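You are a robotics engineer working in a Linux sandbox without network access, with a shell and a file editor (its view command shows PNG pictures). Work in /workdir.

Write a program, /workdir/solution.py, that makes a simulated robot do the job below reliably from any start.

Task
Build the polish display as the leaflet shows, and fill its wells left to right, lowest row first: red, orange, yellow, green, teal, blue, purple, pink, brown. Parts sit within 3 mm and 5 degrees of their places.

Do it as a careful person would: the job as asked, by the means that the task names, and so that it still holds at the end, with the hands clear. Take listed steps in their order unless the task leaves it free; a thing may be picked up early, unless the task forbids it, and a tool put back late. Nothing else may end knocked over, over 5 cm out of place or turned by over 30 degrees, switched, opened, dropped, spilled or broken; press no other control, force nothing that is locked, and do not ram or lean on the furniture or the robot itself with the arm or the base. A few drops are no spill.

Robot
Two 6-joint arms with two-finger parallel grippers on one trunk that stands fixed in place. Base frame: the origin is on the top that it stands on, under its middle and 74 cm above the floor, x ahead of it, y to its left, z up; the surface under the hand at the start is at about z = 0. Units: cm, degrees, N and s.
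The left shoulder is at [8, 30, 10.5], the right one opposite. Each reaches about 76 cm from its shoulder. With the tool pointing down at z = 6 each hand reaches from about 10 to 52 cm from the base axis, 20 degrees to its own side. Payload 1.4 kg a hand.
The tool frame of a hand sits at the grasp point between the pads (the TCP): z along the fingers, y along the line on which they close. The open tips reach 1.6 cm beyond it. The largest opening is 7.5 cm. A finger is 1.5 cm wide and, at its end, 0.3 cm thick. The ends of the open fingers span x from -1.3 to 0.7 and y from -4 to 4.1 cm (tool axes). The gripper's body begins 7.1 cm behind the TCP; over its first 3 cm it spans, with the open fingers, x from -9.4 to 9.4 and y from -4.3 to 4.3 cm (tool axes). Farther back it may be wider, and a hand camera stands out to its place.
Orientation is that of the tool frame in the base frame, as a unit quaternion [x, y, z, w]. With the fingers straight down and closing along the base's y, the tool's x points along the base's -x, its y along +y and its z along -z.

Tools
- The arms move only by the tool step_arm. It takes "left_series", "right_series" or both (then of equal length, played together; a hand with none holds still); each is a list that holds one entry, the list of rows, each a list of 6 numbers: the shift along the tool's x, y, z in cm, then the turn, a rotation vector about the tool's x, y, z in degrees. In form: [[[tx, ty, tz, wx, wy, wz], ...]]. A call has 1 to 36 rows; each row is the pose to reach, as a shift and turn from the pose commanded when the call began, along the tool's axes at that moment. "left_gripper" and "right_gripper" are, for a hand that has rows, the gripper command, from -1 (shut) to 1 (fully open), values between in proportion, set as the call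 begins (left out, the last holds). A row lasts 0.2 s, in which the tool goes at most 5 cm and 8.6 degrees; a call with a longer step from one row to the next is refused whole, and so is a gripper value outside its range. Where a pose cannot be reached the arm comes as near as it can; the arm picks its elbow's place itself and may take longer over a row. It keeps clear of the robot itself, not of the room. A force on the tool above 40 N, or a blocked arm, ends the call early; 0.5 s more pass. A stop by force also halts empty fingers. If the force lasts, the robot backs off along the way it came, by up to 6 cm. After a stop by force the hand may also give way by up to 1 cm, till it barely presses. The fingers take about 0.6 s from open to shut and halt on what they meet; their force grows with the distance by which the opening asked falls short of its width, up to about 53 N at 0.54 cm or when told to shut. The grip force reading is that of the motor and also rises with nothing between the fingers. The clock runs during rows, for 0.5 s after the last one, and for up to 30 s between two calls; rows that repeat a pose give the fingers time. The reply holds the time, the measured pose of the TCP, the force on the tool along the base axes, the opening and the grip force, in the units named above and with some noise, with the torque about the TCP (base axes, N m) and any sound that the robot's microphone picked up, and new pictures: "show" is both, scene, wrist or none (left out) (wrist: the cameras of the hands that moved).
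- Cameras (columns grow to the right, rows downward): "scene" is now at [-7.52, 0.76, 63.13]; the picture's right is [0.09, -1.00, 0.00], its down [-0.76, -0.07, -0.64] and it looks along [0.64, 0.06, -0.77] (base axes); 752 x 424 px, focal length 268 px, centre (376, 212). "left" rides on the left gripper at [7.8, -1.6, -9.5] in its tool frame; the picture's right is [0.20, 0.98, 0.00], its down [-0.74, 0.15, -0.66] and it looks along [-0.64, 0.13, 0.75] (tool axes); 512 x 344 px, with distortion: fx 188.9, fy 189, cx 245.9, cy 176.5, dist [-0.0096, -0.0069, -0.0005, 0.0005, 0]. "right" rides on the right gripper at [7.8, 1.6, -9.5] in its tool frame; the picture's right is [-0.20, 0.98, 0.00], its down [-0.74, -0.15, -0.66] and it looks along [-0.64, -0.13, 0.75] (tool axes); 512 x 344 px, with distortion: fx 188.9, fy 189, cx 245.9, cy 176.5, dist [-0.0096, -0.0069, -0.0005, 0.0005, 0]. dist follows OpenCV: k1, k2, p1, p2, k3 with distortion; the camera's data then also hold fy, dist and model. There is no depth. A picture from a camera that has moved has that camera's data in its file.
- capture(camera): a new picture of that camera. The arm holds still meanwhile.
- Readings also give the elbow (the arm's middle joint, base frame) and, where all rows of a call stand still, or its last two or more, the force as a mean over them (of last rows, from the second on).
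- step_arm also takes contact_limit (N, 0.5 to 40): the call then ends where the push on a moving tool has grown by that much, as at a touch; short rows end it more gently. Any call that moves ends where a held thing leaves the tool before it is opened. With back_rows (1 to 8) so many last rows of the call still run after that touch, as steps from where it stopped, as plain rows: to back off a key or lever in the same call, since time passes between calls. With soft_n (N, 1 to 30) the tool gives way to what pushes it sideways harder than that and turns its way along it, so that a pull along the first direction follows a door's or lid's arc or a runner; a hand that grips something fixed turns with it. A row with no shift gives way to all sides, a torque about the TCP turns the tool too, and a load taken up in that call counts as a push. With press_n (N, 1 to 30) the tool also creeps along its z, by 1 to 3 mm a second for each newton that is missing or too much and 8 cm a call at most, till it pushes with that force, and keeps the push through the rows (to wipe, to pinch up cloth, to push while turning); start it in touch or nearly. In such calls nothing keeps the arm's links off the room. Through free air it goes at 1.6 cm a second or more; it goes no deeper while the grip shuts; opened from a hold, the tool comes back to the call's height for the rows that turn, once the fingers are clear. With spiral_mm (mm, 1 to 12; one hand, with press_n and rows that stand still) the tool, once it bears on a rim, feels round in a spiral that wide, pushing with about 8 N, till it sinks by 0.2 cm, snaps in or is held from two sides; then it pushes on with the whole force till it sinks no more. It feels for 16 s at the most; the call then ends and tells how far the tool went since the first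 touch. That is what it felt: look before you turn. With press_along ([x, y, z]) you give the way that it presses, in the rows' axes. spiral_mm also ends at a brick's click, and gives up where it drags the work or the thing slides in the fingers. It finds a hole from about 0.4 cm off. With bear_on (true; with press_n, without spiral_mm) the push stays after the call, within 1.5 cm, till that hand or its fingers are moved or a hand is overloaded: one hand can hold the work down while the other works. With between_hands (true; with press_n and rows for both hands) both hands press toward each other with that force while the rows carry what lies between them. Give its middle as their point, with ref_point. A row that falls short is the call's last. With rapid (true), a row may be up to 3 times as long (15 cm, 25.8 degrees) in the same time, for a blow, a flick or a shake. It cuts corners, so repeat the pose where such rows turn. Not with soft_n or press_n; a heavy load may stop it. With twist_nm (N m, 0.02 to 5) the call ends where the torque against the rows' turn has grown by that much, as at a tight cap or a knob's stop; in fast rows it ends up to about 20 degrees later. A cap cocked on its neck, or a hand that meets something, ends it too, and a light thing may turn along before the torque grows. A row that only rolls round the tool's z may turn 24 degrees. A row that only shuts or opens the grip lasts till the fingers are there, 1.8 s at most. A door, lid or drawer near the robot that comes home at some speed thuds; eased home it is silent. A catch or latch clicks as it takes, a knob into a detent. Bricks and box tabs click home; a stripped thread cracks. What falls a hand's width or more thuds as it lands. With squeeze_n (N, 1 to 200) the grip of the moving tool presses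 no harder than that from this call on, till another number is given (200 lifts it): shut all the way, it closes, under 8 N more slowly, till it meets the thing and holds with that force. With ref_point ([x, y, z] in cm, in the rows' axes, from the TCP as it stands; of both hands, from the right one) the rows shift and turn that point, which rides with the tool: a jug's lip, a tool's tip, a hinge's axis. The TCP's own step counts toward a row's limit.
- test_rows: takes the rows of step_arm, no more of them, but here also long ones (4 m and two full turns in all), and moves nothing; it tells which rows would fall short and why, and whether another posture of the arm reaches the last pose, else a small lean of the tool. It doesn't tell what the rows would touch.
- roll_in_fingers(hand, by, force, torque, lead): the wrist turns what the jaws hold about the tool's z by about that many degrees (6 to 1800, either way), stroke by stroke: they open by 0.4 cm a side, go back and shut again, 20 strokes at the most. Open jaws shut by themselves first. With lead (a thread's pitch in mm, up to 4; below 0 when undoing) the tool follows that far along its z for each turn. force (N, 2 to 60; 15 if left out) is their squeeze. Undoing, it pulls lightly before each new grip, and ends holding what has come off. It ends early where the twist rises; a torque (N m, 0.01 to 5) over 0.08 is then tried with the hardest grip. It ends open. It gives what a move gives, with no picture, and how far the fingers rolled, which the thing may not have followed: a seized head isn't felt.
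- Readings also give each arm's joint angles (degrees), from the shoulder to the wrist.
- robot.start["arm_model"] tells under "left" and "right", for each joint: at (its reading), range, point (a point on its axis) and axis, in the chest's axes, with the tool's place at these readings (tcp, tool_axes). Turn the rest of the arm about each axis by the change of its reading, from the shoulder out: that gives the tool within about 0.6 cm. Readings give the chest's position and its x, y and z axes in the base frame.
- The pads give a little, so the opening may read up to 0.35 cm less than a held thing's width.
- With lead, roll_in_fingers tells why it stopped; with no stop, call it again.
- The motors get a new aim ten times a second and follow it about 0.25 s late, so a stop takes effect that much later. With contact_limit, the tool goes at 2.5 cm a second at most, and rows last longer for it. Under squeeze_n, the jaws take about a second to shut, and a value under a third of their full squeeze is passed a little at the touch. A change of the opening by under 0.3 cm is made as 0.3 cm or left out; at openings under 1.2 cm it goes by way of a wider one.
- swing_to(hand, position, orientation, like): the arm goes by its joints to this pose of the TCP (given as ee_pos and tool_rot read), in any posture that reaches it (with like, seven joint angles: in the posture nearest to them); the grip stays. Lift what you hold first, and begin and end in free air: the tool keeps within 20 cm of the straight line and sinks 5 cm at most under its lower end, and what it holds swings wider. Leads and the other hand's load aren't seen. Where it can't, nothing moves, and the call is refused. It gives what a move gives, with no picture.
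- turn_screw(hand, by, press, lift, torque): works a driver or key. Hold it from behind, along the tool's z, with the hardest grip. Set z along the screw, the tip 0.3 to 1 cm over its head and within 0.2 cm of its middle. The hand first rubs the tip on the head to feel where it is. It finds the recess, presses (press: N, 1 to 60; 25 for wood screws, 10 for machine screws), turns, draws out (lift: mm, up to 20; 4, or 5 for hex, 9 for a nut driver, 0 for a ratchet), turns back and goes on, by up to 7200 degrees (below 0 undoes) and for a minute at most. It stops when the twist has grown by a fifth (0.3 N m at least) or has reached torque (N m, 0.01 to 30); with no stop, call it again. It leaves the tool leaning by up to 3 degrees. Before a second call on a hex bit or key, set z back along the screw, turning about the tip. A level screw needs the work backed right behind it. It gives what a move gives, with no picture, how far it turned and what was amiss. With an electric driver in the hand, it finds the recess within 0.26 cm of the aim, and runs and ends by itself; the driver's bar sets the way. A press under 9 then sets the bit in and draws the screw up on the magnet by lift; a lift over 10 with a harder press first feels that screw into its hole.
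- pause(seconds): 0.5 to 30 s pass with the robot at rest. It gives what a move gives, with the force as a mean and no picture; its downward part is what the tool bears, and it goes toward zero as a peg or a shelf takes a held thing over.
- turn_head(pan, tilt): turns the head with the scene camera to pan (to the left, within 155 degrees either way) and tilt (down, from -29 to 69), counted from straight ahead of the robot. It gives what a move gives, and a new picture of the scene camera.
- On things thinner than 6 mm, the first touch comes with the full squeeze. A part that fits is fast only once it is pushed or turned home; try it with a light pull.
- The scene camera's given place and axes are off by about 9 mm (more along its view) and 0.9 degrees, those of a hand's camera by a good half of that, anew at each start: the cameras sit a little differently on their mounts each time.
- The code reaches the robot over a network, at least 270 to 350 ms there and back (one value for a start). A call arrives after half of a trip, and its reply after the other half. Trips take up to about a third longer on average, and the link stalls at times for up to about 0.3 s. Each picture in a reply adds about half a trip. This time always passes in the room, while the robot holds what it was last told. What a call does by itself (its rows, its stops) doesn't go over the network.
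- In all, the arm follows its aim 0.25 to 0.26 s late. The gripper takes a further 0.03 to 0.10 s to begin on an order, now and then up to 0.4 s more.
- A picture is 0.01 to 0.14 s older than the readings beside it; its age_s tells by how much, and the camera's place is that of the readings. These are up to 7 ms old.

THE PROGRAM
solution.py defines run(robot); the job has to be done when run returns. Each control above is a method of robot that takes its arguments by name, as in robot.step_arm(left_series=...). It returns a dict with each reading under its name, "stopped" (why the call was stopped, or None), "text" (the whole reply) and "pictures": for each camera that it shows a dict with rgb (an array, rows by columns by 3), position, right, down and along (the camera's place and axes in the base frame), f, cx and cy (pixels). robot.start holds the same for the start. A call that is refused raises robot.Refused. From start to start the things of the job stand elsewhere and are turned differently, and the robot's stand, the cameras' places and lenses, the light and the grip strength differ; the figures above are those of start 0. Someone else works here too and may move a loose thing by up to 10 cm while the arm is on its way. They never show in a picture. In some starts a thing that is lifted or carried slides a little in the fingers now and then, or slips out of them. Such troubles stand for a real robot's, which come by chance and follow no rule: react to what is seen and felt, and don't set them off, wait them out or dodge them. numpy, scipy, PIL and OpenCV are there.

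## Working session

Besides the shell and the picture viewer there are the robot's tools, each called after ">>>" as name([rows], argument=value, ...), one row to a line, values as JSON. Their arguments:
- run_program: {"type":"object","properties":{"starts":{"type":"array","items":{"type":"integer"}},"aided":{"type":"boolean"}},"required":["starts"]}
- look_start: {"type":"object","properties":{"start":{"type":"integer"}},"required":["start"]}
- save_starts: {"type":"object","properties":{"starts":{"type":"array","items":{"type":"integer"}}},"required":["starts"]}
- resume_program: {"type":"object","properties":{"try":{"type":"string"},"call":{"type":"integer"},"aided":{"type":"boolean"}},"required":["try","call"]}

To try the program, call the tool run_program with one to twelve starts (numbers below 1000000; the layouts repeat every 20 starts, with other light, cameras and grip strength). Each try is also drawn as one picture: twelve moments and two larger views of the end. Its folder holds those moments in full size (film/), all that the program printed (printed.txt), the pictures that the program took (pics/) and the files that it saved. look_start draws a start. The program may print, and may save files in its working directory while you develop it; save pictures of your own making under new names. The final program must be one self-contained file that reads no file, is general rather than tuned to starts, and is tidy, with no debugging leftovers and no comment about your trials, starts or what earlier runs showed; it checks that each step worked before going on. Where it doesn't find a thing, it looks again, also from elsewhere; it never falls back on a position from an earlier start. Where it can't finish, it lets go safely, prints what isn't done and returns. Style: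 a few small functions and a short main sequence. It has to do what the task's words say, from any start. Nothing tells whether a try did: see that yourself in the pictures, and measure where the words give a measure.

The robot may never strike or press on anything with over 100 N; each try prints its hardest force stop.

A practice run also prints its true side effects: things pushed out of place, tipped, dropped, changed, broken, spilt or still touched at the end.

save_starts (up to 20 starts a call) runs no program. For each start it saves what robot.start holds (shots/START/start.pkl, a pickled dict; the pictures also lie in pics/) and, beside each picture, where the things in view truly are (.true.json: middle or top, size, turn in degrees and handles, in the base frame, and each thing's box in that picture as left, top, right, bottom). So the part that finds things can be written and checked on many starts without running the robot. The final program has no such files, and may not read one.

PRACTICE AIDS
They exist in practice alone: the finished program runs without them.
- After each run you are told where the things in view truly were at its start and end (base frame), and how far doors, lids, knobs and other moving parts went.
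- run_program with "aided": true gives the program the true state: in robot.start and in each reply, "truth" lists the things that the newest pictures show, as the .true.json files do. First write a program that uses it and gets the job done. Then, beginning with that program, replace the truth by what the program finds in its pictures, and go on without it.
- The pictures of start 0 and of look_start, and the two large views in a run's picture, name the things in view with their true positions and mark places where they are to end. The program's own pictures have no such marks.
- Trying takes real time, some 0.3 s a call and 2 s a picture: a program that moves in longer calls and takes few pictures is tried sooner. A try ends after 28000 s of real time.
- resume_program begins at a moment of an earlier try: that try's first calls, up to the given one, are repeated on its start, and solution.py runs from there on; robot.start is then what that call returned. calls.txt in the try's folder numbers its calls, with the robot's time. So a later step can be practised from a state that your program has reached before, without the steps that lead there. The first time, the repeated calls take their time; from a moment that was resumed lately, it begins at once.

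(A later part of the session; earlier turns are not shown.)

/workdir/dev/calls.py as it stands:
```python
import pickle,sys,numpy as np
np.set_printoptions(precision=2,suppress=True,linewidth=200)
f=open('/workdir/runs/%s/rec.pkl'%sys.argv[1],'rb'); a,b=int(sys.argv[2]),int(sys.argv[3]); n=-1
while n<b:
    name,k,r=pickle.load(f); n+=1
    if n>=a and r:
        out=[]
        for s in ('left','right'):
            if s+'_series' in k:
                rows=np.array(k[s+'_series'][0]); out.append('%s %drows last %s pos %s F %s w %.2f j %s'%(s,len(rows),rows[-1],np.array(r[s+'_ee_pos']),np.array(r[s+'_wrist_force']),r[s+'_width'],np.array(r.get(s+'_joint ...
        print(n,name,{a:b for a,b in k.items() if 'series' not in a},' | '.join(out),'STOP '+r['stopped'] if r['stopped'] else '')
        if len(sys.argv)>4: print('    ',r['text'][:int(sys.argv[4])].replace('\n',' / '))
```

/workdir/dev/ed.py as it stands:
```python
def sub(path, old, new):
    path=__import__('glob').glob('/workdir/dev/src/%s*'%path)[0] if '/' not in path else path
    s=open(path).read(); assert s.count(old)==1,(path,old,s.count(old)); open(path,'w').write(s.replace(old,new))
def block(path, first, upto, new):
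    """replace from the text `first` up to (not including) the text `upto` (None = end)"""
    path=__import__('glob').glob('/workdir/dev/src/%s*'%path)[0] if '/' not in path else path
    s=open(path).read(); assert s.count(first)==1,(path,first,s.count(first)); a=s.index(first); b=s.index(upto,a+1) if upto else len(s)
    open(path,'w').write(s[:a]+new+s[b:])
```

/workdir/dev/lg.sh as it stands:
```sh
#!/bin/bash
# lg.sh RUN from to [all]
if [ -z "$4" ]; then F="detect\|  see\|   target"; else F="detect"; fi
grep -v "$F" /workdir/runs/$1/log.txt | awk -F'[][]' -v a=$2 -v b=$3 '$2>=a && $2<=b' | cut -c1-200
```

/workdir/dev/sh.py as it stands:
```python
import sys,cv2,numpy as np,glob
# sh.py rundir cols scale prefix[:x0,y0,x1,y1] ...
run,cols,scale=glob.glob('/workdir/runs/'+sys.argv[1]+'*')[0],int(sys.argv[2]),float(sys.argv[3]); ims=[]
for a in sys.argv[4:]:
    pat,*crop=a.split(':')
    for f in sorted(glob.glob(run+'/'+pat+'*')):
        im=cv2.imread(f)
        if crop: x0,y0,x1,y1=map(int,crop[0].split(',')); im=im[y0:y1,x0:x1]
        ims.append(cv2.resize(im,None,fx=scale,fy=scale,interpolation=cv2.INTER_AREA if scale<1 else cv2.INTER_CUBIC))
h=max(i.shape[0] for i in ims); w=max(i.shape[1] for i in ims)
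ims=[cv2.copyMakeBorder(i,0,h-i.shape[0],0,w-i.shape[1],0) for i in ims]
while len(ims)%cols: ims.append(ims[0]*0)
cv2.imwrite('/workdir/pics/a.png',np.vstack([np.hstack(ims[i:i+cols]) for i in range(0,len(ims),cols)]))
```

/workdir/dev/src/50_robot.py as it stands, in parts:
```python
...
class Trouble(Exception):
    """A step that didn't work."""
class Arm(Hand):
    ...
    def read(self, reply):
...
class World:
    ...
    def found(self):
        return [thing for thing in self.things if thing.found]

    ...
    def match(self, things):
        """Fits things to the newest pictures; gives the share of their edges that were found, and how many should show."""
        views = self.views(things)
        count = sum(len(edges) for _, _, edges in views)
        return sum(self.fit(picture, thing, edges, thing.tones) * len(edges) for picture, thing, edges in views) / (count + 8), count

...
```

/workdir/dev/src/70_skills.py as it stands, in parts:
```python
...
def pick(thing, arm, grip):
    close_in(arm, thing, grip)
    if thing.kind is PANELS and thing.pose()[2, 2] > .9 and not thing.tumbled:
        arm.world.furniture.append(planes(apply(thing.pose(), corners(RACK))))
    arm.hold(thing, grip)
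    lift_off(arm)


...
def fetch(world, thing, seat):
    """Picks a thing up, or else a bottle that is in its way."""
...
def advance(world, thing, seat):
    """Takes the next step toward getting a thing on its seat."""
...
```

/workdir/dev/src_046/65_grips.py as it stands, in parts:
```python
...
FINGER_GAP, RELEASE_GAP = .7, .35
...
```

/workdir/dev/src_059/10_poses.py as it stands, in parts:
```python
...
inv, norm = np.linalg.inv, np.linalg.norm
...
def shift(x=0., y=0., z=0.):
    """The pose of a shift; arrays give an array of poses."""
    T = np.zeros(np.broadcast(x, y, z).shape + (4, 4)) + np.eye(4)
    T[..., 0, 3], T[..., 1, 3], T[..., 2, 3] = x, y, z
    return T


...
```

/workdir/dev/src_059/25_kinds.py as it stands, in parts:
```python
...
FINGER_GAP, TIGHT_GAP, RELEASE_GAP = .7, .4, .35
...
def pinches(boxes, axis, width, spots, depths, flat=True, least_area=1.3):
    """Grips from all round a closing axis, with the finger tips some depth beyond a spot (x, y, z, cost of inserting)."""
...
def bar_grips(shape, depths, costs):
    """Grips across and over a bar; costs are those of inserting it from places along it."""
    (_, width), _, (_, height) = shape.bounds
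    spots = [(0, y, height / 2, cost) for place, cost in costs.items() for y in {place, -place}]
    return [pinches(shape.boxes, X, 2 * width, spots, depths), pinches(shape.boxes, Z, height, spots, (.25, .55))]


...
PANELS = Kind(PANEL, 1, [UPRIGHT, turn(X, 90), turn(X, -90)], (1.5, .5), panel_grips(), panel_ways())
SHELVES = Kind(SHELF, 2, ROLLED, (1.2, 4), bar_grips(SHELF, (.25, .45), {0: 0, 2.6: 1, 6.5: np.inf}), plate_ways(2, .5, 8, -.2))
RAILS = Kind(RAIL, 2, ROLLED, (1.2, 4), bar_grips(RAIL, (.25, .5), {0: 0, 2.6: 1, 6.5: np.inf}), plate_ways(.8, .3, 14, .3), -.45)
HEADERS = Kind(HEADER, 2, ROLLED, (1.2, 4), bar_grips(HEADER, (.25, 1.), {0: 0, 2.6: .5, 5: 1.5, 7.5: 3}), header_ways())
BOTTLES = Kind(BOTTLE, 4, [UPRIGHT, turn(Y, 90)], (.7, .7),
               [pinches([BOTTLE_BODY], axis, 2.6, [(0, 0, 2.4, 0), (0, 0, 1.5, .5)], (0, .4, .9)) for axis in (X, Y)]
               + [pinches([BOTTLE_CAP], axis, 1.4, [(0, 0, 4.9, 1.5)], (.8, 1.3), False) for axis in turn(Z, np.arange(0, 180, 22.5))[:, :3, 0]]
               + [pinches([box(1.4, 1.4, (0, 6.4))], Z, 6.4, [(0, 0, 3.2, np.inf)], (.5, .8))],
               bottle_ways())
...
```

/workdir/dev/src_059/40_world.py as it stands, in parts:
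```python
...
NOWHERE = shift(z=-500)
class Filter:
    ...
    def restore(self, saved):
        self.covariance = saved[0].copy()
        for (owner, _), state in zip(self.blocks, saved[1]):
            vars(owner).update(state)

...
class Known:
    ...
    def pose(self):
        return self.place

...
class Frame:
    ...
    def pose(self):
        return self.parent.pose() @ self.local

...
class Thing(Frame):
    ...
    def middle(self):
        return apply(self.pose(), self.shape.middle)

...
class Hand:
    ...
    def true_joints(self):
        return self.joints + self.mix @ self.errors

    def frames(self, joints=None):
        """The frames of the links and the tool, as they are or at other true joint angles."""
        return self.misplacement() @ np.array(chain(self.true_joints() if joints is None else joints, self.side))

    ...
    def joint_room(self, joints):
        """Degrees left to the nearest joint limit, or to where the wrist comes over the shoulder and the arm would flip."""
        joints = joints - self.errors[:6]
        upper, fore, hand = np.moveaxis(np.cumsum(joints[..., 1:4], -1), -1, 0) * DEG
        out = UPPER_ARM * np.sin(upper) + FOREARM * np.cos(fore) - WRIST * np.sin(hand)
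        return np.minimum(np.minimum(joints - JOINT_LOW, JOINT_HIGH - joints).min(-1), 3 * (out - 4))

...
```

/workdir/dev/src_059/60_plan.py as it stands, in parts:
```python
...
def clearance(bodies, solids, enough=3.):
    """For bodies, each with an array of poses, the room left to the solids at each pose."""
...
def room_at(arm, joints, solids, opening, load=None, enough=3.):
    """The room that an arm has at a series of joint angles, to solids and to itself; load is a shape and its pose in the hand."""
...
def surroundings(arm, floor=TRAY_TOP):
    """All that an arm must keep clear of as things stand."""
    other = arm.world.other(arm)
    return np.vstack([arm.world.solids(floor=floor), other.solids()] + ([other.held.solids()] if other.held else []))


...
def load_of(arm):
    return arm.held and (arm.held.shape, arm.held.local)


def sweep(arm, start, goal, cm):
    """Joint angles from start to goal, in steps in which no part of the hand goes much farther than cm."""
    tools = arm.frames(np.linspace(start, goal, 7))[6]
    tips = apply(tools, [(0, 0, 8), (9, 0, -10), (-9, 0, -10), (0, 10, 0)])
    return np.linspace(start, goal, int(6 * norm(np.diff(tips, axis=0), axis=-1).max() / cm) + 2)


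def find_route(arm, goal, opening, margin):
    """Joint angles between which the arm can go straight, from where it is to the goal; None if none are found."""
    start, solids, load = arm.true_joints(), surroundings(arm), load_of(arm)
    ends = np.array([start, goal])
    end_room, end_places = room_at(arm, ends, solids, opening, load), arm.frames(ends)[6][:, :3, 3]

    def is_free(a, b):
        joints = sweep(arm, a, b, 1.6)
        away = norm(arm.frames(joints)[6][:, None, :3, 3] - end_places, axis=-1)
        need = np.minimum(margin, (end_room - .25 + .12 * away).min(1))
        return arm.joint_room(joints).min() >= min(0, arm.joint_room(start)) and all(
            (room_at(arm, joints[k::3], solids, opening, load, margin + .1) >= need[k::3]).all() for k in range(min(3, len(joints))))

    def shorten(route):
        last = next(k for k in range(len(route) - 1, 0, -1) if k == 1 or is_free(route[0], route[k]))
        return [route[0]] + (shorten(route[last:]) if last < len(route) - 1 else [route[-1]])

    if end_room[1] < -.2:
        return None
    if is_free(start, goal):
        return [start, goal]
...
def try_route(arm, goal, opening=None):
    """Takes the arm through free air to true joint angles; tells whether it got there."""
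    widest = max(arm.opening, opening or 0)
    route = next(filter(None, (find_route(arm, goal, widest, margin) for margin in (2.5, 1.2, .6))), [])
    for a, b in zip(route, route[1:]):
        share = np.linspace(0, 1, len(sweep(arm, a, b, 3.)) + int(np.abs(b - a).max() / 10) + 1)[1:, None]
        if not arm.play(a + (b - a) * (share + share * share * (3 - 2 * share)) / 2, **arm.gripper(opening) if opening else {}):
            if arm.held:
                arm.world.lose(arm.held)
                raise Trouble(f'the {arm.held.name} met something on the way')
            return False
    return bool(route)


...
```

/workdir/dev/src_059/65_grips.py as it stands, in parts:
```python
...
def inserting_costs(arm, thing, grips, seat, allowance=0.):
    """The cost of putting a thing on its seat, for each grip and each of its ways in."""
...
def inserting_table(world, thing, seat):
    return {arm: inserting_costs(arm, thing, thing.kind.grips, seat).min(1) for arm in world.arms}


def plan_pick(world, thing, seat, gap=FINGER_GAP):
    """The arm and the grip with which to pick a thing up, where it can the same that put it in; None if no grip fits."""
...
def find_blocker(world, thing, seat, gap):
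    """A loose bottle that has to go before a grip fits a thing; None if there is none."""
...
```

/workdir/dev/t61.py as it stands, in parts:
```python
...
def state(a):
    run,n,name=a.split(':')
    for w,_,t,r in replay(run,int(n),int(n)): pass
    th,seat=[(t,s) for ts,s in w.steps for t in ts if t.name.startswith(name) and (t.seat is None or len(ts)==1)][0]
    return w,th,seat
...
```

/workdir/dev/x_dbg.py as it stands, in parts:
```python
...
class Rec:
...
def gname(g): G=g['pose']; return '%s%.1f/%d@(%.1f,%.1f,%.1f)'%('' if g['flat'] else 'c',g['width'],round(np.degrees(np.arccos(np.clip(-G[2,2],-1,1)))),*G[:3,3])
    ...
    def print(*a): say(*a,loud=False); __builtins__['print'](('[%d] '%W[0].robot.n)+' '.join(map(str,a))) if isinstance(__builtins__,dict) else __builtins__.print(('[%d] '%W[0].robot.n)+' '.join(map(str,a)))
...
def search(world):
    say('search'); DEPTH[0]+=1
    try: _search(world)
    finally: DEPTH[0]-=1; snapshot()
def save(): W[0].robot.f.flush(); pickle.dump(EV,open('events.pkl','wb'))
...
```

View /workdir/pics/a.png

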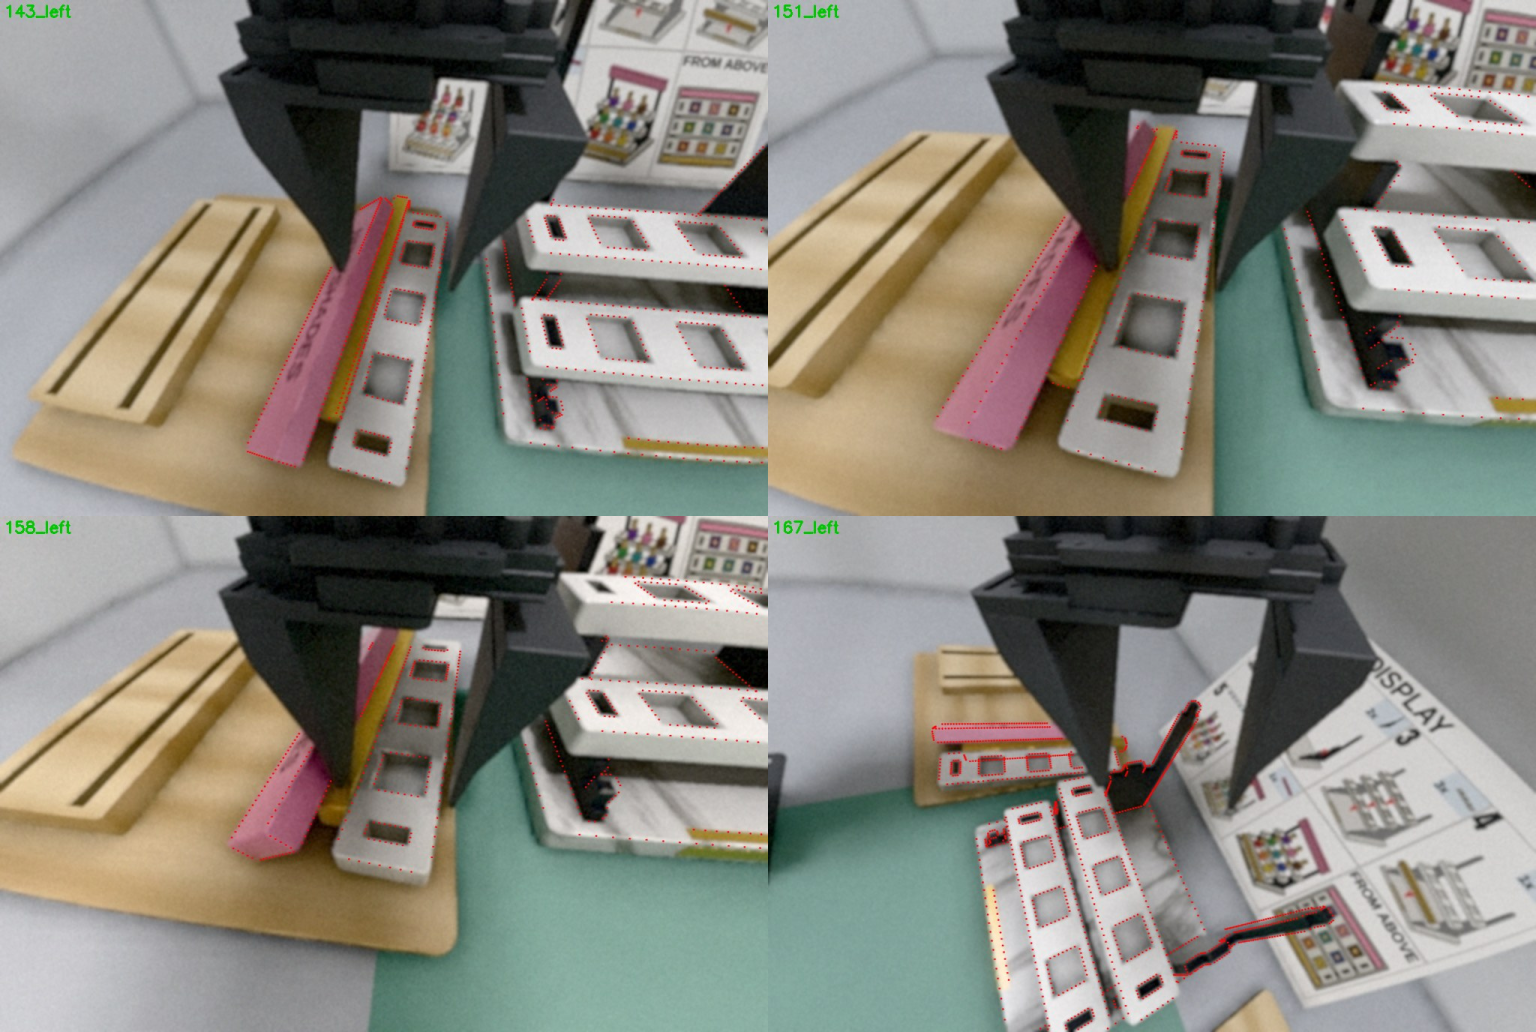

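```bash
cd /workdir; cat dev/src/65_grips.py; dev/lg.sh 062_start167 0 140 | grep -v "plan_pick None" | cut -c1-150 | tail -32
```

```text
# ---------------------------------------------------------------- choosing grips

APPROACH = shift(z=-np.array([0, .9, 1.8, 2.7, 3.5, 4.7, 6, 7.5, 9]))  # the way between a grip and its stand-off
# The stages of a handover: how far back the taking hand is and the gap beside its pads, and the same for the giving hand.
HANDOVER = [(back, FINGER_GAP, 0, 0) for back in (9, 4.5, 2, 0)] + [(0, 0, 0, 0)] + [(0, 0, back, FINGER_GAP) for back in (0, 2, 4.5)]


def within_reach(arm, series, needed):
    """Series of tool poses, each cut short, after the needed ones, where the arm reaches no farther."""
    for k in range(needed, series.shape[-3]):
        reached = arm.joint_room(arm.solve(series[..., k, :, :])) > 5
        series[..., k, :, :] = np.where(reached[..., None, None], series[..., k, :, :], series[..., k - 1, :, :])
    return series


def approach(arm, tools, needed=5):
    return within_reach(arm, tools[..., None, :, :] @ APPROACH, needed)


def lift(arm, tools, heights=(2.6, 4)):
    """Poses above the tools; close to the arm's base they also lie farther out, away from the upper arm."""
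    out = (tools - arm.stand.pose())[..., None, :3, 3] * (1, 1, 0)
    steps = np.array(heights)[:, None] * (Z + .5 * unit(out) * (norm(out, axis=-1, keepdims=True) < 12))
    return within_reach(arm, shift(*np.moveaxis(steps, -1, 0)) @ tools[..., None, :, :], 1)


def strain(arm, tools, openings, solids, least=.15, degrees=3.):
    """The cost of candidates, each a series of tool poses; infinite where one is out of reach or has too little room."""
    joints = arm.solve(tools)
    openings, slack = np.broadcast_to(openings, joints.shape[:2]), arm.joint_room(joints).min(1)
    room = np.where(slack > degrees, 1.5, -9.)
    for k in range(tools.shape[1]):
        ok = room > least
        if ok.any():
            room[ok] = np.minimum(room[ok], room_at(arm, joints[ok, k], solids, openings[ok, k], enough=1.5))
    twist = ((joints[:, 0, 4:] / 80) ** 2).sum(1)
    return np.where(room > least, .6 / np.maximum(room - least + .3, .3) + 8 / np.maximum(slack, 3) + twist, np.inf)


def picking_costs(arm, thing, grips, gap):
    tools, openings = thing.pose() @ grips['pose'], grips['width'] + 2 * gap
    way = approach(arm, tools)
    cost = strain(arm, way, openings[:, None], obstacles(arm, floor=min(TRAY_TOP, thing.lowest()) + .1), gap - .55)
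    ok = cost < np.inf
    cost[ok] += strain(arm, lift(arm, tools[ok]), grips['width'][ok, None], obstacles(arm, [thing]), gap - .55) / 4
    # Better a long approach, and fingers that stay above the trays.
    cost -= 3 * clearance(hand_bodies(tools, openings, arm.side), planes(corners(box(400, 400, (-9, TRAY_TOP))))[None], .4)
    return cost + 3 - .2 * norm(way[:, -1, :3, 3] - tools[:, :3, 3], axis=1) + grips['carrying']


def inserting_costs(arm, thing, grips, seat, allowance=0.):
    """The cost of putting a thing on its seat, for each grip and each of its ways in."""
    own = clearance(hand_bodies(grips['pose'], grips['width'] + 2 * RELEASE_GAP, arm.side), thing.shape.planes)
    ways = arm.world.foot.pose() @ seat @ thing.kind.ways
    cost = np.full((len(grips), len(ways)), np.inf)
    grip, way = np.nonzero(np.tile((own > .15 - allowance) & (grips['inserting'] < np.inf), (len(ways), 1)).T)
    for k in range(ways.shape[1]):
        reached = arm.joint_room(arm.solve(ways[way, k] @ grips['pose'][grip])) > 3 - 10 * allowance
        grip, way = grip[reached], way[reached]
    keys = ways[way] @ grips['pose'][grip, None]
    retreat = approach(arm, keys[:, -1], 3 if thing.kind is SHELVES else 5)
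    tools = np.concatenate([retreat, keys[:, thing.kind.stops], lift(arm, keys[:, 0], (0, 1.5))], 1)
    widths = grips['width'][grip, None] + 2 * RELEASE_GAP * (np.arange(tools.shape[1]) < len(APPROACH))
    cost[grip, way] = strain(arm, tools, widths, obstacles(arm, [thing]), thing.kind.room - allowance, 3 - 10 * allowance)
    if thing.kind is HEADERS:
        # The arm is stiffer at the end near its wrist, so that end should dip first.
        cost[grip, way] += .3 * ((keys[:, 1] - keys[:, -1]) @ inv(TOOL))[:, 2, 3]
    return cost + grips['inserting'][:, None]


def find_handover(giver, held, thing, costs):
    """Where the giver, with the grip held, can pass a thing to the other hand in one of the cheapest of its grips.
    Gives the giver's joint angles and the other hand's grip."""
    world, taker = giver.world, giver.world.other(giver)
    order = np.argsort(costs)[:min(300, np.isfinite(costs).sum())]
    grips, costs, room = thing.kind.grips[order], costs[order], 1.5
    for back, gap, retreat, release in HANDOVER if len(order) else ():
        bodies = hand_bodies(held['pose'] @ shift(z=-retreat), held['width'] + 2 * release, giver.side)
        solids = np.vstack([body.planes @ inv(T) for body, T in bodies] + [thing.shape.planes] * (gap > 0))
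        room = np.minimum(room, clearance(hand_bodies(grips['pose'] @ shift(z=-back), grips['width'] + 2 * gap, taker.side), solids, 1.5))
    fits = room > (.2 if giver.held else .35)
    if not np.any(fits) or not len(order):
        return None
    grips, costs = grips[fits][:60], (costs + .6 / np.maximum(room, .1))[fits][:60]
    tools = shift(*RANDOM.uniform((16, -14, 12), (40, 14, 34), (5000, 3)).T)
    tools[:, :3, :3] = Rotation.from_quat(RANDOM.normal(size=(5000, 4))).as_matrix()
    tools = tools[giver.joint_room(giver.solve(tools)) > 8][:500]
    places = tools @ inv(held['pose'])
    slack = np.minimum(taker.joint_room(taker.solve(places[:, None] @ grips['pose'])), giver.joint_room(giver.solve(tools))[:, None])
    total = np.where(slack > 8, costs + 10 / np.maximum(slack, 8) + .04 * tools[:, 2:3, 3], np.inf)
    total[clearance([(thing.shape, places)], world.solids([thing])) < 2.9] = np.inf
    best = np.argsort(total, axis=None)[:min(400, np.isfinite(total).sum())]
    where, which = np.unravel_index(best, total.shape)
    takes, widths = places[where, None] @ grips['pose'][which, None] @ APPROACH, grips['width'][which, None] + 2 * FINGER_GAP
    free = strain(giver, tools[where, None] @ APPROACH[::4], held['width'] + 2 * FINGER_GAP, world.solids([thing]), 1.4)
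    free += strain(taker, takes, widths, world.solids([thing]), 1.4)
    for k in np.flatnonzero(free < np.inf)[:40]:
        joints = giver.solve(tools[where[k]])
        if strain(taker, takes[k:k + 1], widths[k], giver.solids(joints, held['width']), .3)[0] < np.inf:
            return joints, grips[which[k]]
    return None


def plan_handover(giver, held, thing, inserting, twice=True):
    """A handover after which the thing can be put in, or else can be handed back so that it can."""
    taker = giver.world.other(giver)
    plan = find_handover(giver, held, thing, inserting[taker])
    for _ in range(6 if twice and not plan else 0):
        via = find_handover(giver, held, thing, thing.kind.grips['carrying'] + RANDOM.uniform(0, 4, len(thing.kind.grips)))
        if via and find_handover(taker, via[1], thing, inserting[giver]):
            return via
    return plan


def inserting_table(world, thing, seat):
    return {arm: inserting_costs(arm, thing, thing.kind.grips, seat).min(1) for arm in world.arms}


def plan_pick(world, thing, seat, gap=FINGER_GAP):
    """The arm and the grip with which to pick a thing up, where it can the same that put it in; None if no grip fits."""
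    grips, inserting = thing.kind.grips.copy(), inserting_table(world, thing, seat)
    picking = np.array([picking_costs(arm, thing, grips, gap) for arm in world.arms])
    grips['gap'] = gap
    picking += RANDOM.uniform(0, .05 + thing.misses, picking.shape)
    total = picking + [inserting[arm] for arm in world.arms]
    if total.min() < np.inf:
        side, index = np.unravel_index(total.argmin(), total.shape)
        return world.arms[side], grips[index]
    best = np.argsort(picking, axis=None)[:np.isfinite(picking).sum()]
    for twice, candidates in ((False, best[:150]), (True, best[:30:3])):
        for side, index in zip(*np.unravel_index(candidates, picking.shape)):
            if plan_handover(world.arms[side], grips[index], thing, inserting, twice):
                return world.arms[side], grips[index]
    return None


def find_blocker(world, thing, seat, gap):
    """A loose bottle that has to go before a grip fits a thing; None if there is none."""
    bottles = [other for other in world.found() if other.kind is BOTTLES and other.seat is None and other is not thing]
    before, blocker = world.filter.save(), None
    for bottle in sorted(bottles, key=lambda other: norm(other.middle() - thing.middle()))[:5]:
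        bottle.local = NOWHERE
        if plan_pick(world, thing, seat, gap):
            blocker = bottle
            break
    world.filter.restore(before)
    return blocker


[2] search
[24]   -> plan_pick left 0.8/45@(3.6,0.0,6.3) 0s
[24] close_in left side panel 0.8/45@(3.6,0.0,6.3)
[31]   -> close_in w 0.76 err [-0.1  -0.    0.13 -0.1  -0.15  0.36] T[33.9, 47.8, 11.0] y-91 t1 d[-0.83  0.88 -0.  ] t0 6s
[32] insert left side panel
[47]   -> misfit [0.19 0.04 0.36] [ 0.05  0.16  0.01  0.27  0.16 -0.19] T[35.6, 23.0, 10.6] y-90 t0 d[-0.33  0.96 -0.07] t0 0s
[50]   -> misfit [0.05 0.   0.18] [ 0.01  0.03 -0.01 -0.1   0.1  -0.12] T[35.6, 23.1, 10.6] y-90 t0 d[-0.38  0.8  -0.09] t0 0s
[50]   -> confirm OK 1s
[50]   -> plan_pick left 0.8/45@(3.6,0.0,6.3) 0s
[50] close_in left side panel 0.8/45@(3.6,0.0,6.3)
[60]   -> close_in w 0.76 err [-0.07  0.05  0.01  0.03 -0.28 -0.03] T[34.0, 53.2, 11.0] y-91 t0 d[-0.83  0.77  0.11] t0 7s
[61] search
[67] insert left side panel
[84]   -> misfit [0.19 0.2  0.99] [ 0.09  0.09  0.12  0.78 -0.43  0.42] T[35.5, 5.4, 10.6] y-91 t1 d[-0.08  0.74  0.  ] t0 0s
[87]   -> misfit [0.04 0.05 0.3 ] [ 0.03  0.03  0.03 -0.26  0.13 -0.05] T[35.4, 5.5, 10.6] y-90 t0 d[ 0.05  0.76 -0.09] t0 0s
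[87]   -> confirm OK 1s
[87]   -> plan_pick right 4.2/30@(0.0,-0.7,1.9) 0s
[87] close_in right shelf 4.2/30@(0.0,-0.7,1.9)
[95]   -> close_in w 4.13 err [-0.05 -0.02 -0.1   0.64 -0.02 -0.25] T[37.3, -12.2, 1.6] y0 t0 d[ 0.33  0.66 -0.12] t0 8s
[96] insert right shelf
[110]   -> misfit [0.12 0.18 2.34] [ 0.06  0.11  0.02  0.35 -2.31 -0.07] T[30.6, 14.4, 4.9] y90 t2 d[-0.14  0.59 -0.12] t2 0s
[113]   -> misfit [ 0.03 -0.    0.02] [ 0.03  0.01 -0.01 -0.01  0.02  0.01] T[30.6, 14.4, 4.8] y90 t0 d[-0.15  0.5  -0.04] t0 0s
[113]   -> confirm OK 1s
[113]   -> plan_pick right 4.2/30@(0.0,-0.7,1.9) 0s
[113] close_in right shelf 4.2/30@(0.0,-0.7,1.9)
[122]   -> close_in w 4.16 err [-0.04  0.08  0.02 -0.14 -0.19  0.03] T[36.3, -3.9, 1.6] y-167 t0 d[ 0.12  0.62 -0.07] t0 8s
[123] insert right shelf
[137]   -> misfit [0.15 0.2  2.4 ] [ 0.09  0.06  0.03  0.28 -2.38 -0.23] T[35.6, 14.3, 8.4] y-90 t2 d[-0.09  0.62 -0.13] t2 0s
[140]   -> misfit [0.05 0.02 0.23] [-0.01  0.01 -0.02 -0.12 -0.14 -0.14] T[35.6, 14.3, 8.3] y-91 t0 d[-0.16  0.58 -0.08] t0 0s
[140]   -> confirm OK 1s
[140]   -> plan_pick left 4.2/0@(-0.0,2.6,1.9) 0s
[140] close_in left shelf 4.2/0@(-0.0,2.6,1.9)
```

```bash
cd /workdir; dev/lg.sh 062_start167 20 38 all | cut -c1-190 | head -40; python3 dev/calls.py 062_start167 29 36 2>&1 | cut -c1-260; ls runs/062_start167 | grep -E "^d0[23]" | tr '\n' ' '; python3 dev/sh.py 062_start167 2 .75 d030_left d03[4-7]_
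```

```text
[20]   see left shel 0.98 red 0.72 oran 0.96 yell 0.92 gree 0.85 teal 0.67 blue 0.62 purp 0.81 pink 0.56
[24]   see left side 0.83 shel 1.00 rail 0.73 head 0.91
[24]   -> plan_pick left 0.8/45@(3.6,0.0,6.3) 0s
[24] close_in left side panel 0.8/45@(3.6,0.0,6.3)
[26]   see left foot 0.95 side 0.74 rail 0.83 head 0.96 side 0.90
[26]    target side panel [  0.86 150.  ] T[33.9, 47.9, 11.0] y-91 t0 d[-0.64  0.79 -0.11] t0
[28]   see left foot 0.92 side 0.61 rail 0.79 head 0.83 side 0.90
[28]    target side panel [  0.85 144.  ] T[33.9, 47.9, 11.0] y-91 t0 d[-0.74  0.81 -0.05] t0
[30]   see left side 0.54 rail 0.84 head 0.79 side 0.76
[30]    target side panel [  0.71 113.  ] T[33.9, 47.9, 11.0] y-91 t0 d[-0.83  0.78 -0.  ] t0
[31]   -> close_in w 0.76 err [-0.1  -0.    0.13 -0.1  -0.15  0.36] T[33.9, 47.8, 11.0] y-91 t1 d[-0.83  0.88 -0.  ] t0 6s
[32] insert left side panel
[37]   see left foot 0.75 side 0.18 side 0.39 side 0.53 side 0.72 side 0.71
[37]   see right foot 0.69 side 0.39 side 0.40 side 0.74 side 0.76 side 0.77
[37]    target side panel [  0.74 373.  ] T[35.8, 23.4, 11.8] y-91 t10 d[-0.55  0.87  0.  ] t10
29 step_arm {'contact_limit': 12} left 4rows last [ 0.3   0.06  3.36  0.22  0.3  -0.11] pos [37.62 48.23  7.86] F [-0.7  0.   1.9] w 2.21 j [-40.  -3.   0. 127.  16.  59. -30.] 
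30 step_arm {'show': 'wrist'} left 2rows last [0. 0. 0. 0. 0. 0.] pos [37.62 48.22  7.86] F [-0.9  0.   1. ] w 2.21 j [-40.  -3.   0. 127.  16.  59. -30.] 
31 step_arm {'left_gripper': -1.0} left 2rows last [ 0.  0.  0.  0. -0.  0.] pos [37.68 48.23  7.87] F [-1.9 -1.3  0.4] w 0.76 j [-40.  -2.   0. 127.  16.  59. -31.] 
32 step_arm {} left 4rows last [-3.03 -0.13 -2.61 -0.13  0.2   0.18] pos [37.5  48.11 11.6 ] F [ 2.8  3.7 -1.1] w 0.76 j [-40.  -5.   0. 120.  26.  60. -30.] 
33 step_arm {} left 2rows last [-0.81 -1.12 -1.49  1.73 -2.53 -0.08] pos [36.91 47.1  13.27] F [ 3.   1.8 -1.1] w 0.76 j [-41.  -8.   0. 120.  28.  56. -31.] 
34 step_arm {} left 14rows last [ -3.93 -21.41  -0.23   2.09  19.12  11.61] pos [38.07 25.81 17.47] F [-4.4  1.7 -4.2] w 0.78 j [  8.  -7.   0. 103.  53.  90.  -6.] 
35 step_arm {} left 7rows last [  1.3   -3.48   5.88  -7.23 -10.43 -11.22] pos [39.53 22.89 11.94] F [ 1.7  0.2 10.3] w 0.78 j [ 18. -11.   0. 123.  27. 105.   9.] 
36 step_arm {} right 32rows last [ 29.84  43.35  -6.55 -88.41  15.42 -55.03] pos [37.9   5.1  14.25] F [-4.3 -3.  -1.6] w 7.51 j [ 42.  16.   0.  92.  30.  65. -34.] 
d020_left.jpg d024_left.jpg d026_left.jpg d028_left.jpg d030_left.jpg d037_left.jpg d037_right.jpg d039_left.jpg d039_right.jpg 
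```

View /workdir/pics/a.png

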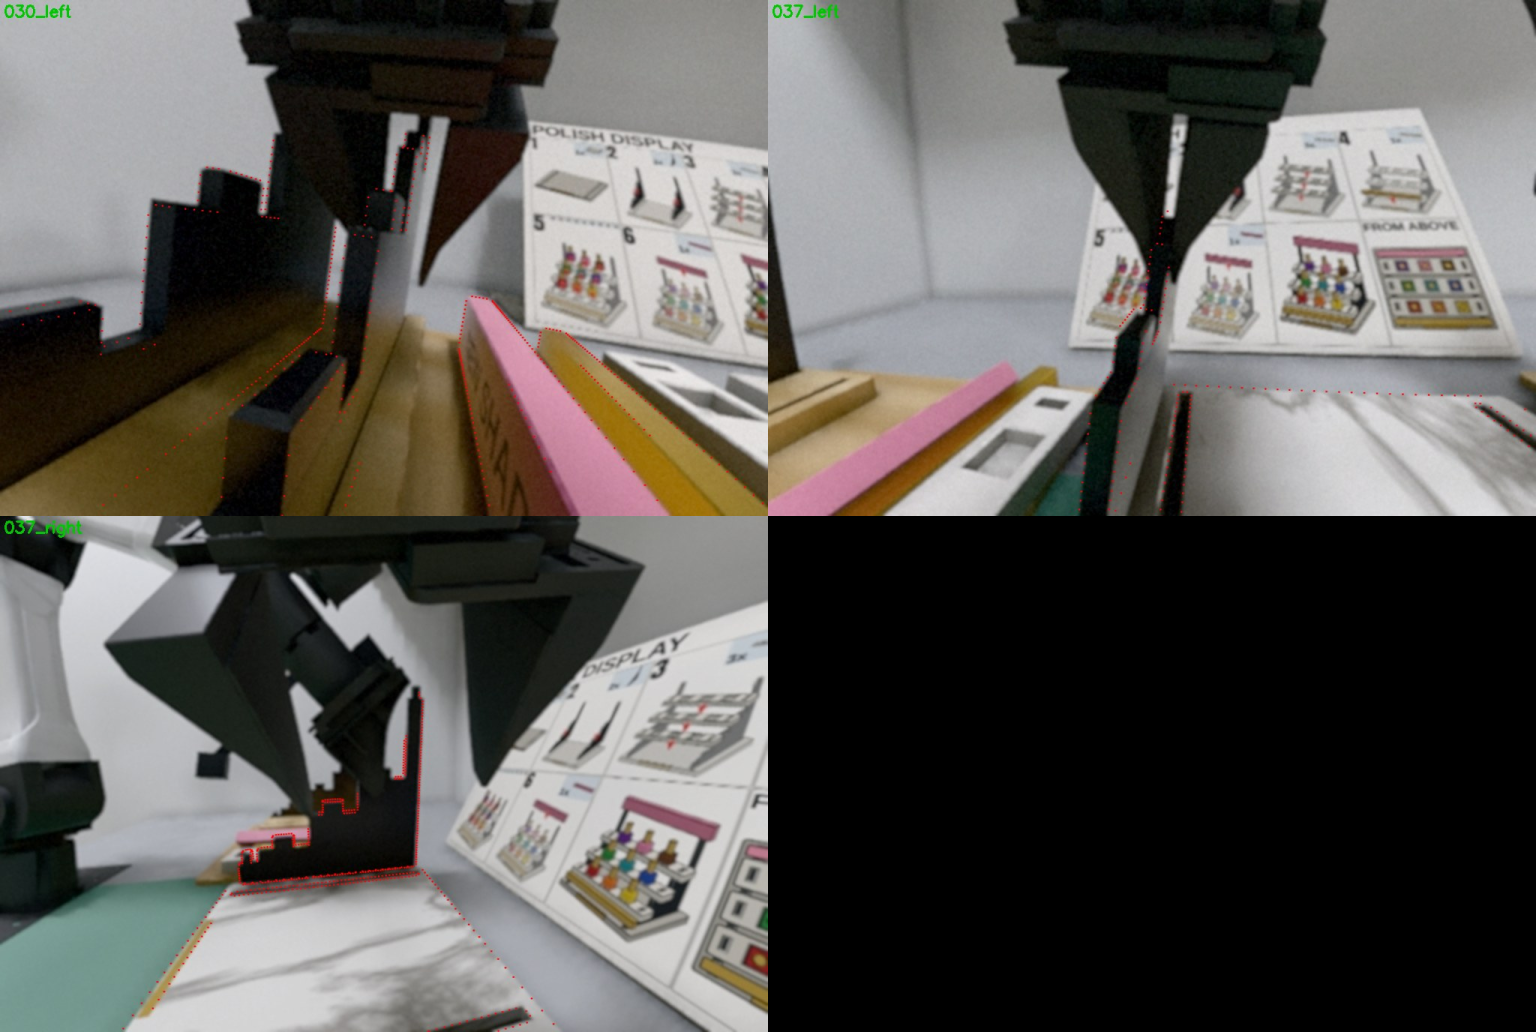

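```bash
cd /workdir; python3 - <<'E'
import glob,re,collections,numpy as np
D=collections.defaultdict(list)
for f in sorted(glob.glob('runs/0[4-6]*_start*/log.txt')):
    if re.search(r'runs/04[2-7]|runs/05[678]|runs/060',f): continue
    L=open(f).read().split('\n'); 
    for i,l in enumerate(L):
        m=re.match(r'\[(\d+)\] insert (left|right) (.*)',l)
        if not m: continue
        T=[]
        for k in L[i+1:i+30]:
            if 'misfit' in k or '!!' in k: break
            t=re.search(r'target .* T\[([-\d.]+), ([-\d.]+), ([-\d.]+)\] y(-?\d+) t(\d+)',k)
            if t: T.append([float(x) for x in t.groups()])
        if len(T)>=2:
            d=np.array(T[0][:3])-T[-1][:3]-(0,0,1.5)
            D[m.group(3).split()[-1]].append((round(-d[2],1),round(float(np.hypot(*d[:2])),1),f[5:17],m.group(1)))
for k,v in D.items():
    v.sort(reverse=True); print(k,len(v),'n>0.7:',sum(x[0]>.7 for x in v),[x[:2] for x in v[:9]])
E
```

```text
panel 100 n>0.7: 0 [(np.float64(0.3), 0.4), (np.float64(-0.1), 0.6), (np.float64(-0.2), 0.7), (np.float64(-0.8), 1.2), (np.float64(-1.3), 2.4), (np.float64(-1.5), 2.2), (np.float64(-1.6), 0.8), (np.float64(-1.9), 2.1), (np.float64(-2.0), 1.8)]
shelf 148 n>0.7: 0 [(np.float64(-1.4), 1.0), (np.float64(-1.9), 1.1), (np.float64(-1.9), 1.0), (np.float64(-1.9), 0.7), (np.float64(-1.9), 0.5), (np.float64(-2.0), 0.9), (np.float64(-2.0), 0.8), (np.float64(-2.1), 1.0), (np.float64(-2.1), 1.0)]
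rail 46 n>0.7: 0 [(np.float64(-2.0), 0.4), (np.float64(-2.3), 0.6), (np.float64(-2.3), 0.5), (np.float64(-2.3), 0.5), (np.float64(-2.3), 0.4), (np.float64(-2.4), 0.7), (np.float64(-2.4), 0.6), (np.float64(-2.4), 0.5), (np.float64(-2.4), 0.5)]
bottle 406 n>0.7: 0 [(np.float64(-0.1), 0.1), (np.float64(-0.3), 0.2), (np.float64(-0.8), 0.3), (np.float64(-0.9), 0.2), (np.float64(-0.9), 0.2), (np.float64(-1.0), 0.3), (np.float64(-1.0), 0.2), (np.float64(-1.0), 0.1), (np.float64(-1.1), 0.2)]
```

```bash
cd /workdir; cp -r dev/src dev/src_062; cat > /tmp/e1.py <<'E'
exec(open('/workdir/dev/ed.py').read())
sub('60','''def find_route(arm, goal, opening, margin):
    """Joint angles between which the arm can go straight, from where it is to the goal; None if none are found."""
    start, solids, load = arm.true_joints(), surroundings(arm), load_of(arm)
    ends = np.array([start, goal])
    end_room, end_places = room_at(arm, ends, solids, opening, load), arm.frames(ends)[6][:, :3, 3]

    def is_free(a, b):
        joints = sweep(arm, a, b, 1.6)
        away = norm(arm.frames(joints)[6][:, None, :3, 3] - end_places, axis=-1)
        need = np.minimum(margin, (end_room - .25 + .12 * away).min(1))
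        return arm.joint_room(joints).min() >= min(0, arm.joint_room(start)) and all(
            (room_at(arm, joints[k::3], solids, opening, load, margin + .1) >= need[k::3]).all() for k in range(min(3, len(joints))))
''','''def find_route(arm, goal, opening, margin, slide):
    """Joint angles between which the arm can go straight, from where it is to the goal; None if none are found.
    The held thing clears all even if it slides down by so much, and the room asked for shrinks toward the two ends."""
    start, solids, load = arm.true_joints(), surroundings(arm), load_of(arm)
    ends = np.array([start, goal])
    end_room, end_places = room_at(arm, ends, solids, opening, load), arm.frames(ends)[6][:, :3, 3]

    def room_below(joints):
        return clearance([(load[0], shift(z=-slide) @ arm.frames(joints)[6] @ load[1])], solids, .6)

    def is_free(a, b):
        joints = sweep(arm, a, b, 1.6)
        away = norm(arm.frames(joints)[6][:, None, :3, 3] - end_places, axis=-1)
        if slide and (room_below(joints) < np.minimum(.5, (room_below(ends) - .3 + .4 * away).min(1))).any():
            return False
        need = np.minimum(margin, (end_room - .25 + .12 * away).min(1))
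        return arm.joint_room(joints).min() >= min(0, arm.joint_room(start)) and all(
            (room_at(arm, joints[k::3], solids, opening, load, margin + .1) >= need[k::3]).all() for k in range(min(3, len(joints))))
''')
sub('60','''    route = next(filter(None, (find_route(arm, goal, widest, margin) for margin in (2.5, 1.2, .6))), [])
''','''    demands = [(2.5, 3.5), (1.2, 2)] * bool(arm.held) + [(2.5, 0), (1.2, 0), (.6, 0)]
    route = next(filter(None, (find_route(arm, goal, widest, *demand) for demand in demands)), [])
''')
sub('25','''    """Grips across and over a bar; costs are those of inserting it from places along it."""
    (_, width), _, (_, height) = shape.bounds
    spots = [(0, y, height / 2, cost) for place, cost in costs.items() for y in {place, -place}]
    return [pinches(shape.boxes, X, 2 * width, spots, depths), pinches(shape.boxes, Z, height, spots, (.25, .55))]
''','''    """Grips across and over a bar; costs are those of inserting it from places along it. Those at its ends only carry it."""
    (_, width), (_, length), (_, height) = shape.bounds
    spots = [(0, y, height / 2, cost) for place, cost in costs.items() for y in {place, -place}]
    ends = [(0, y, height / 2, np.inf) for y in (length - .6, .6 - length)]
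    return [pinches(shape.boxes, X, 2 * width, spots + ends, depths), pinches(shape.boxes, Z, height, spots, (.25, .55))]
''')
block('65','def find_blocker(','@@END@@','') if 0 else None
sub('65','''    """A loose bottle that has to go before a grip fits a thing; None if there is none."""
    bottles = [other for other in world.found() if other.kind is BOTTLES and other.seat is None and other is not thing]
    before, blocker = world.filter.save(), None
    for bottle in sorted(bottles, key=lambda other: norm(other.middle() - thing.middle()))[:5]:
        bottle.local = NOWHERE
        if plan_pick(world, thing, seat, gap):
            blocker = bottle
            break
    world.filter.restore(before)
    return blocker
''','''    """A loose bottle or bar that has to go before a grip fits a thing, with the arm and the grip for it; None if there is none."""
    others = [other for other in world.found() if other.kind.loose and other.kind is not PANELS and other.seat is None and other is not thing]
    others = sorted(others, key=lambda other: clearance([(other.shape, other.pose()[None])], thing.solids(), 99)[0])[:5]
    before = world.filter.save()
    for count, other in enumerate(others, 1):
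        other.local = NOWHERE
        if plan_pick(world, thing, seat, gap):
            break
    else:
        count = 0
    world.filter.restore(before)
    for other in others[:count][::-1]:
        arm, grip = cheapest_picks(world, other, gap)[0]
    return None
''')
E
echo
```

```text
(no output)
```

```bash
cd /workdir; python3 - <<'E'
s=open('/tmp/e1.py').read()
s=s[:s.index("block('65','def find_blocker(")]
s+='''
t=open('/workdir/dev/src/65_grips.py').read()
t=t[:t.index('def find_blocker(')]+\'\'\'def find_blocker(world, thing, seat, gap, kinds):
    """A loose thing of some kinds that has to go before a grip fits a thing; None if there is none."""
    others = [other for other in world.found() if other.kind in kinds and other.seat is None and other is not thing]
    before, blocker = world.filter.save(), None
    for other in sorted(others, key=lambda other: clearance([(other.shape, other.pose()[None])], thing.solids(), 99)[0])[:5]:
        other.local = NOWHERE
        if plan_pick(world, thing, seat, gap):
            blocker = other
            break
    world.filter.restore(before)
    return blocker


def plan_fetch(world, thing, seat, gap, kinds, depth=2):
    """What to pick up to get at a thing, with the arm and the grip: the thing itself, or one of some kinds that is in the way."""
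    plan = plan_pick(world, thing, seat, gap)
    if plan:
        return thing, *plan
    blocker = depth and find_blocker(world, thing, seat, gap, kinds)
    return blocker and plan_fetch(world, blocker, None, gap, kinds, depth - 1)
\'\'\'
open('/workdir/dev/src/65_grips.py','w').write(t)
sub('65',\'\'\'def inserting_table(world, thing, seat):
    return {arm: inserting_costs(arm, thing, thing.kind.grips, seat).min(1) for arm in world.arms}
\'\'\',\'\'\'def inserting_table(world, thing, seat):
    """For each arm, the cost of each grip for putting a thing on a seat; with no seat, any grip will do."""
    grips = thing.kind.grips
    return {arm: np.zeros(len(grips)) if seat is None else inserting_costs(arm, thing, grips, seat).min(1) for arm in world.arms}
\'\'\')
block('70','def fetch(','def advance(',\'\'\'def fetch(world, thing, seat):
    """Picks a thing up, or else one that is in its way."""
    plan = plan_fetch(world, thing, seat, FINGER_GAP, [BOTTLES]) or plan_fetch(world, thing, seat, TIGHT_GAP, [BOTTLES, SHELVES, RAILS, HEADERS])
    if not plan:
        raise Trouble(f'no grip fits the {thing.name}')
    pick(*plan)
    if plan[0] is not thing:
        raise Trouble(f'the {plan[0].name} has to make way for the {thing.name}')


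\'\'\')
'''
open('/tmp/e1.py','w').write(s)
E
python3 /tmp/e1.py; cat dev/ed.py; diff -r dev/src_062 dev/src | grep -c '^[<>]'; cat dev/t61.py | head -30; cat dev/dump.py dev/x_resume.py
```

```text
def sub(path, old, new):
    path=__import__('glob').glob('/workdir/dev/src/%s*'%path)[0] if '/' not in path else path
    s=open(path).read(); assert s.count(old)==1,(path,old,s.count(old)); open(path,'w').write(s.replace(old,new))
def block(path, first, upto, new):
    """replace from the text `first` up to (not including) the text `upto` (None = end)"""
    path=__import__('glob').glob('/workdir/dev/src/%s*'%path)[0] if '/' not in path else path
    s=open(path).read(); assert s.count(first)==1,(path,first,s.count(first)); a=s.index(first); b=s.index(upto,a+1) if upto else len(s)
    open(path,'w').write(s[:a]+new+s[b:])
61
# t61.py RUN:CALL:name ... : why no grip fits
import sys; A=sys.argv[1:]
exec(open('/workdir/dev/rp.py').read())
s=open('/workdir/dev/why.py').read(); exec(s[s.index('BN='):s.index('_fr=')])
from collections import Counter
def gname(g): G=g['pose']; return '%s%.1f/%d@(%.1f,%.1f,%.1f)'%('' if g['flat'] else 'c',g['width'],round(np.degrees(np.arccos(np.clip(-G[2,2],-1,1)))),*G[:3,3])
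def state(a):
    run,n,name=a.split(':')
    for w,_,t,r in replay(run,int(n),int(n)): pass
    th,seat=[(t,s) for ts,s in w.steps for t in ts if t.name.startswith(name) and (t.seat is None or len(ts)==1)][0]
    return w,th,seat
def why(w,th,seat):
    t=true_of(w,th); print(th.name,th.middle().round(1),'in foot',apply(inv(w.foot.pose()),th.middle()).round(1),'up',th.pose()[2,:3].round(2),'low %.1f'%th.lowest(),t and (t['centre'],t['tilt']),np.round(misfit(w,th,seat),2))
    g=th.kind.grips; ins=inserting_table(w,th,seat)
    for a in w.arms:
        pc=picking_costs(a,th,g,.7); q=a.solve(approach(a,th.pose()@g['pose'])); jr=a.joint_room(q).min(1); floor=min(.8,th.lowest())+.1
        room=np.min([room_at(a,q[:,k],obstacles(a,floor=floor),g['width']+1.4,enough=1.5) for k in range(q.shape[1])],0)
        print(' ',a.name,'pickable',np.isfinite(pc).sum(),'direct',np.isfinite(pc+ins[a]).sum(),'reach',(jr>3).sum(),'room',(room>.15).sum())
        for i in np.argsort(-np.minimum(room,jr/10))[:4]:
            k=np.argmin([room_at(a,q[i,k][None],obstacles(a,floor=floor),g['width'][i]+1.4)[0] for k in range(q.shape[1])])
            print('    ',gname(g[i]),'jr %.0f room %.2f k%d'%(jr[i],room[i],k),*explain(a,q[i,k],g['width'][i]+1.4,floor=floor))
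    for gp in (.7,.4): t0=time.time(); p=plan_pick(w,th,seat,gp); print('  plan',gp,p and (p[0].name,gname(p[1])),'%.0fs'%(time.time()-t0))
if __name__=='__main__':
    for a in A: print(a); why(*state(a))
# dump.py RUN CALL -> /workdir/state.pkl
exec(open('/workdir/dev/rp.py').read())
for w,n,t,r in replay(sys.argv[1],0,int(sys.argv[2])): pass
pickle.dump(get_state(w),open('/workdir/state_%s_%s.pkl'%(sys.argv[1],sys.argv[2]),'wb')); print([(t.name,t.seat is not None) for t in w.things if t.kind.loose and t.seat is None],[a.held and a.held.name for a in w.arms])
# ---- dev only: start from a dumped state
def resumed(robot,path):
    w=World(robot); steps=list_steps(w); set_state(w,pickle.load(open(path,'rb'))); w.surveying=False
    for things,seat in steps:
        for t in things:
            if t.seat is not None and np.allclose(t.seat,seat): t.seat=seat
    for a in w.arms: a.read(robot.start); a.command=a.reading; a.free_moves=0; a.pressing=False
    snapshot(); w.look(w.arms); return w,steps
```

```bash
cd /workdir; cat > dev/t94.py <<'E'
import sys; B=sys.argv[1:]; sys.argv=sys.argv[:1]
exec(open('/workdir/dev/t61.py').read())
for a in B:
    w,th,seat=state(a)
    if th.kind is SHELVES: seat=[s for ts,s in w.steps if th in ts and not any(t.seat is not None and np.allclose(t.seat,s) for t in ts)][0]
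    for o in w.things:
        if o.kind in (RAILS,HEADERS,SHELVES) and o.seat is None: print('  ',o.name,o.found,o.middle().round(1),o.pose()[2,:3].round(2))
    for gap,kinds in ((FINGER_GAP,[BOTTLES]),(TIGHT_GAP,[BOTTLES,SHELVES,RAILS,HEADERS])):
        t0=time.time(); p=plan_fetch(w,th,seat,gap,kinds); print(a,gap,p and (p[0].name,p[1].name,gname(p[2])),'%.0fs'%(time.time()-t0))
    for o in w.things:
        if o.kind in (RAILS,HEADERS):
            p=plan_pick(w,o,None,TIGHT_GAP); print('   ',o.name,p and gname(p[1]))
E
python3 dev/t94.py 062_start167:140:shelf 062_start167:175:shelf 2>&1 | cut -c1-200; grep -n "def wrap" -A14 dev/x_dbg.py | cut -c1-200
```

```text
   shelf True [33.  32.6  1.5] [0.02 0.01 1.  ]
   rail True [36.1 35.9  0.6] [ 0.03 -0.03  1.  ]
   header True [33.1 37.5  2.7] [0.77 0.   0.64]
062_start167:140:shelf 0.7 None 1s
062_start167:140:shelf 0.4 ('shelf', 'left', '4.2/0@(-0.0,2.6,1.9)') 0s
    rail 1.6/15@(-0.0,-9.4,2.2)
    header 3.6/90@(1.3,0.3,1.8)
   shelf True [32.9 32.5  1.7] [-0.01  0.    1.  ]
   rail True [35.1 35.6  2.4] [0.13 0.01 0.99]
   header True [33.  37.6  2.7] [0.77 0.   0.63]
062_start167:175:shelf 0.7 None 1s
062_start167:175:shelf 0.4 ('rail', 'left', '1.6/15@(-0.0,-9.4,1.9)') 0s
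    rail 1.6/15@(-0.0,-9.4,1.9)
    header 3.6/90@(1.3,0.3,1.8)
65:def wrap(name,before,after=None):
66-    f=globals()[name]
67-    def g(*a,**k):
68-        if before: say(name,before(*a,**k))
69-        t0=time.time()
70-        try: r=f(*a,**k)
71-        except Trouble as e: say('  !!',name,e); raise
72-        if after: say('  ->',name,after(r,*a,**k),'%.0fs'%(time.time()-t0))
73-        return r
74-    globals()[name]=g
75-if 'close_in' in globals():
76-    wrap('close_in',lambda arm,thing,grip:'%s %s %s'%(arm.name,thing.name,gname(grip)),lambda r,arm,thing,grip:'w %.2f err %s %s'%(arm.opening,st(inv(grip['pose'])@inv(thing.pose())@arm.pose()),tru
77-    wrap('insert',lambda arm,seat,way:'%s %s'%(arm.name,arm.held.name))
78-    wrap('misfit',None,lambda r,world,thing,seat:'%s %s %s'%(np.round(r,2),st(inv(seat)@inv(world.foot.pose())@thing.pose()),tru(thing)))
79-    wrap('plan_pick',None,lambda r,*a:r and r[0].name+' '+gname(r[1]))
```

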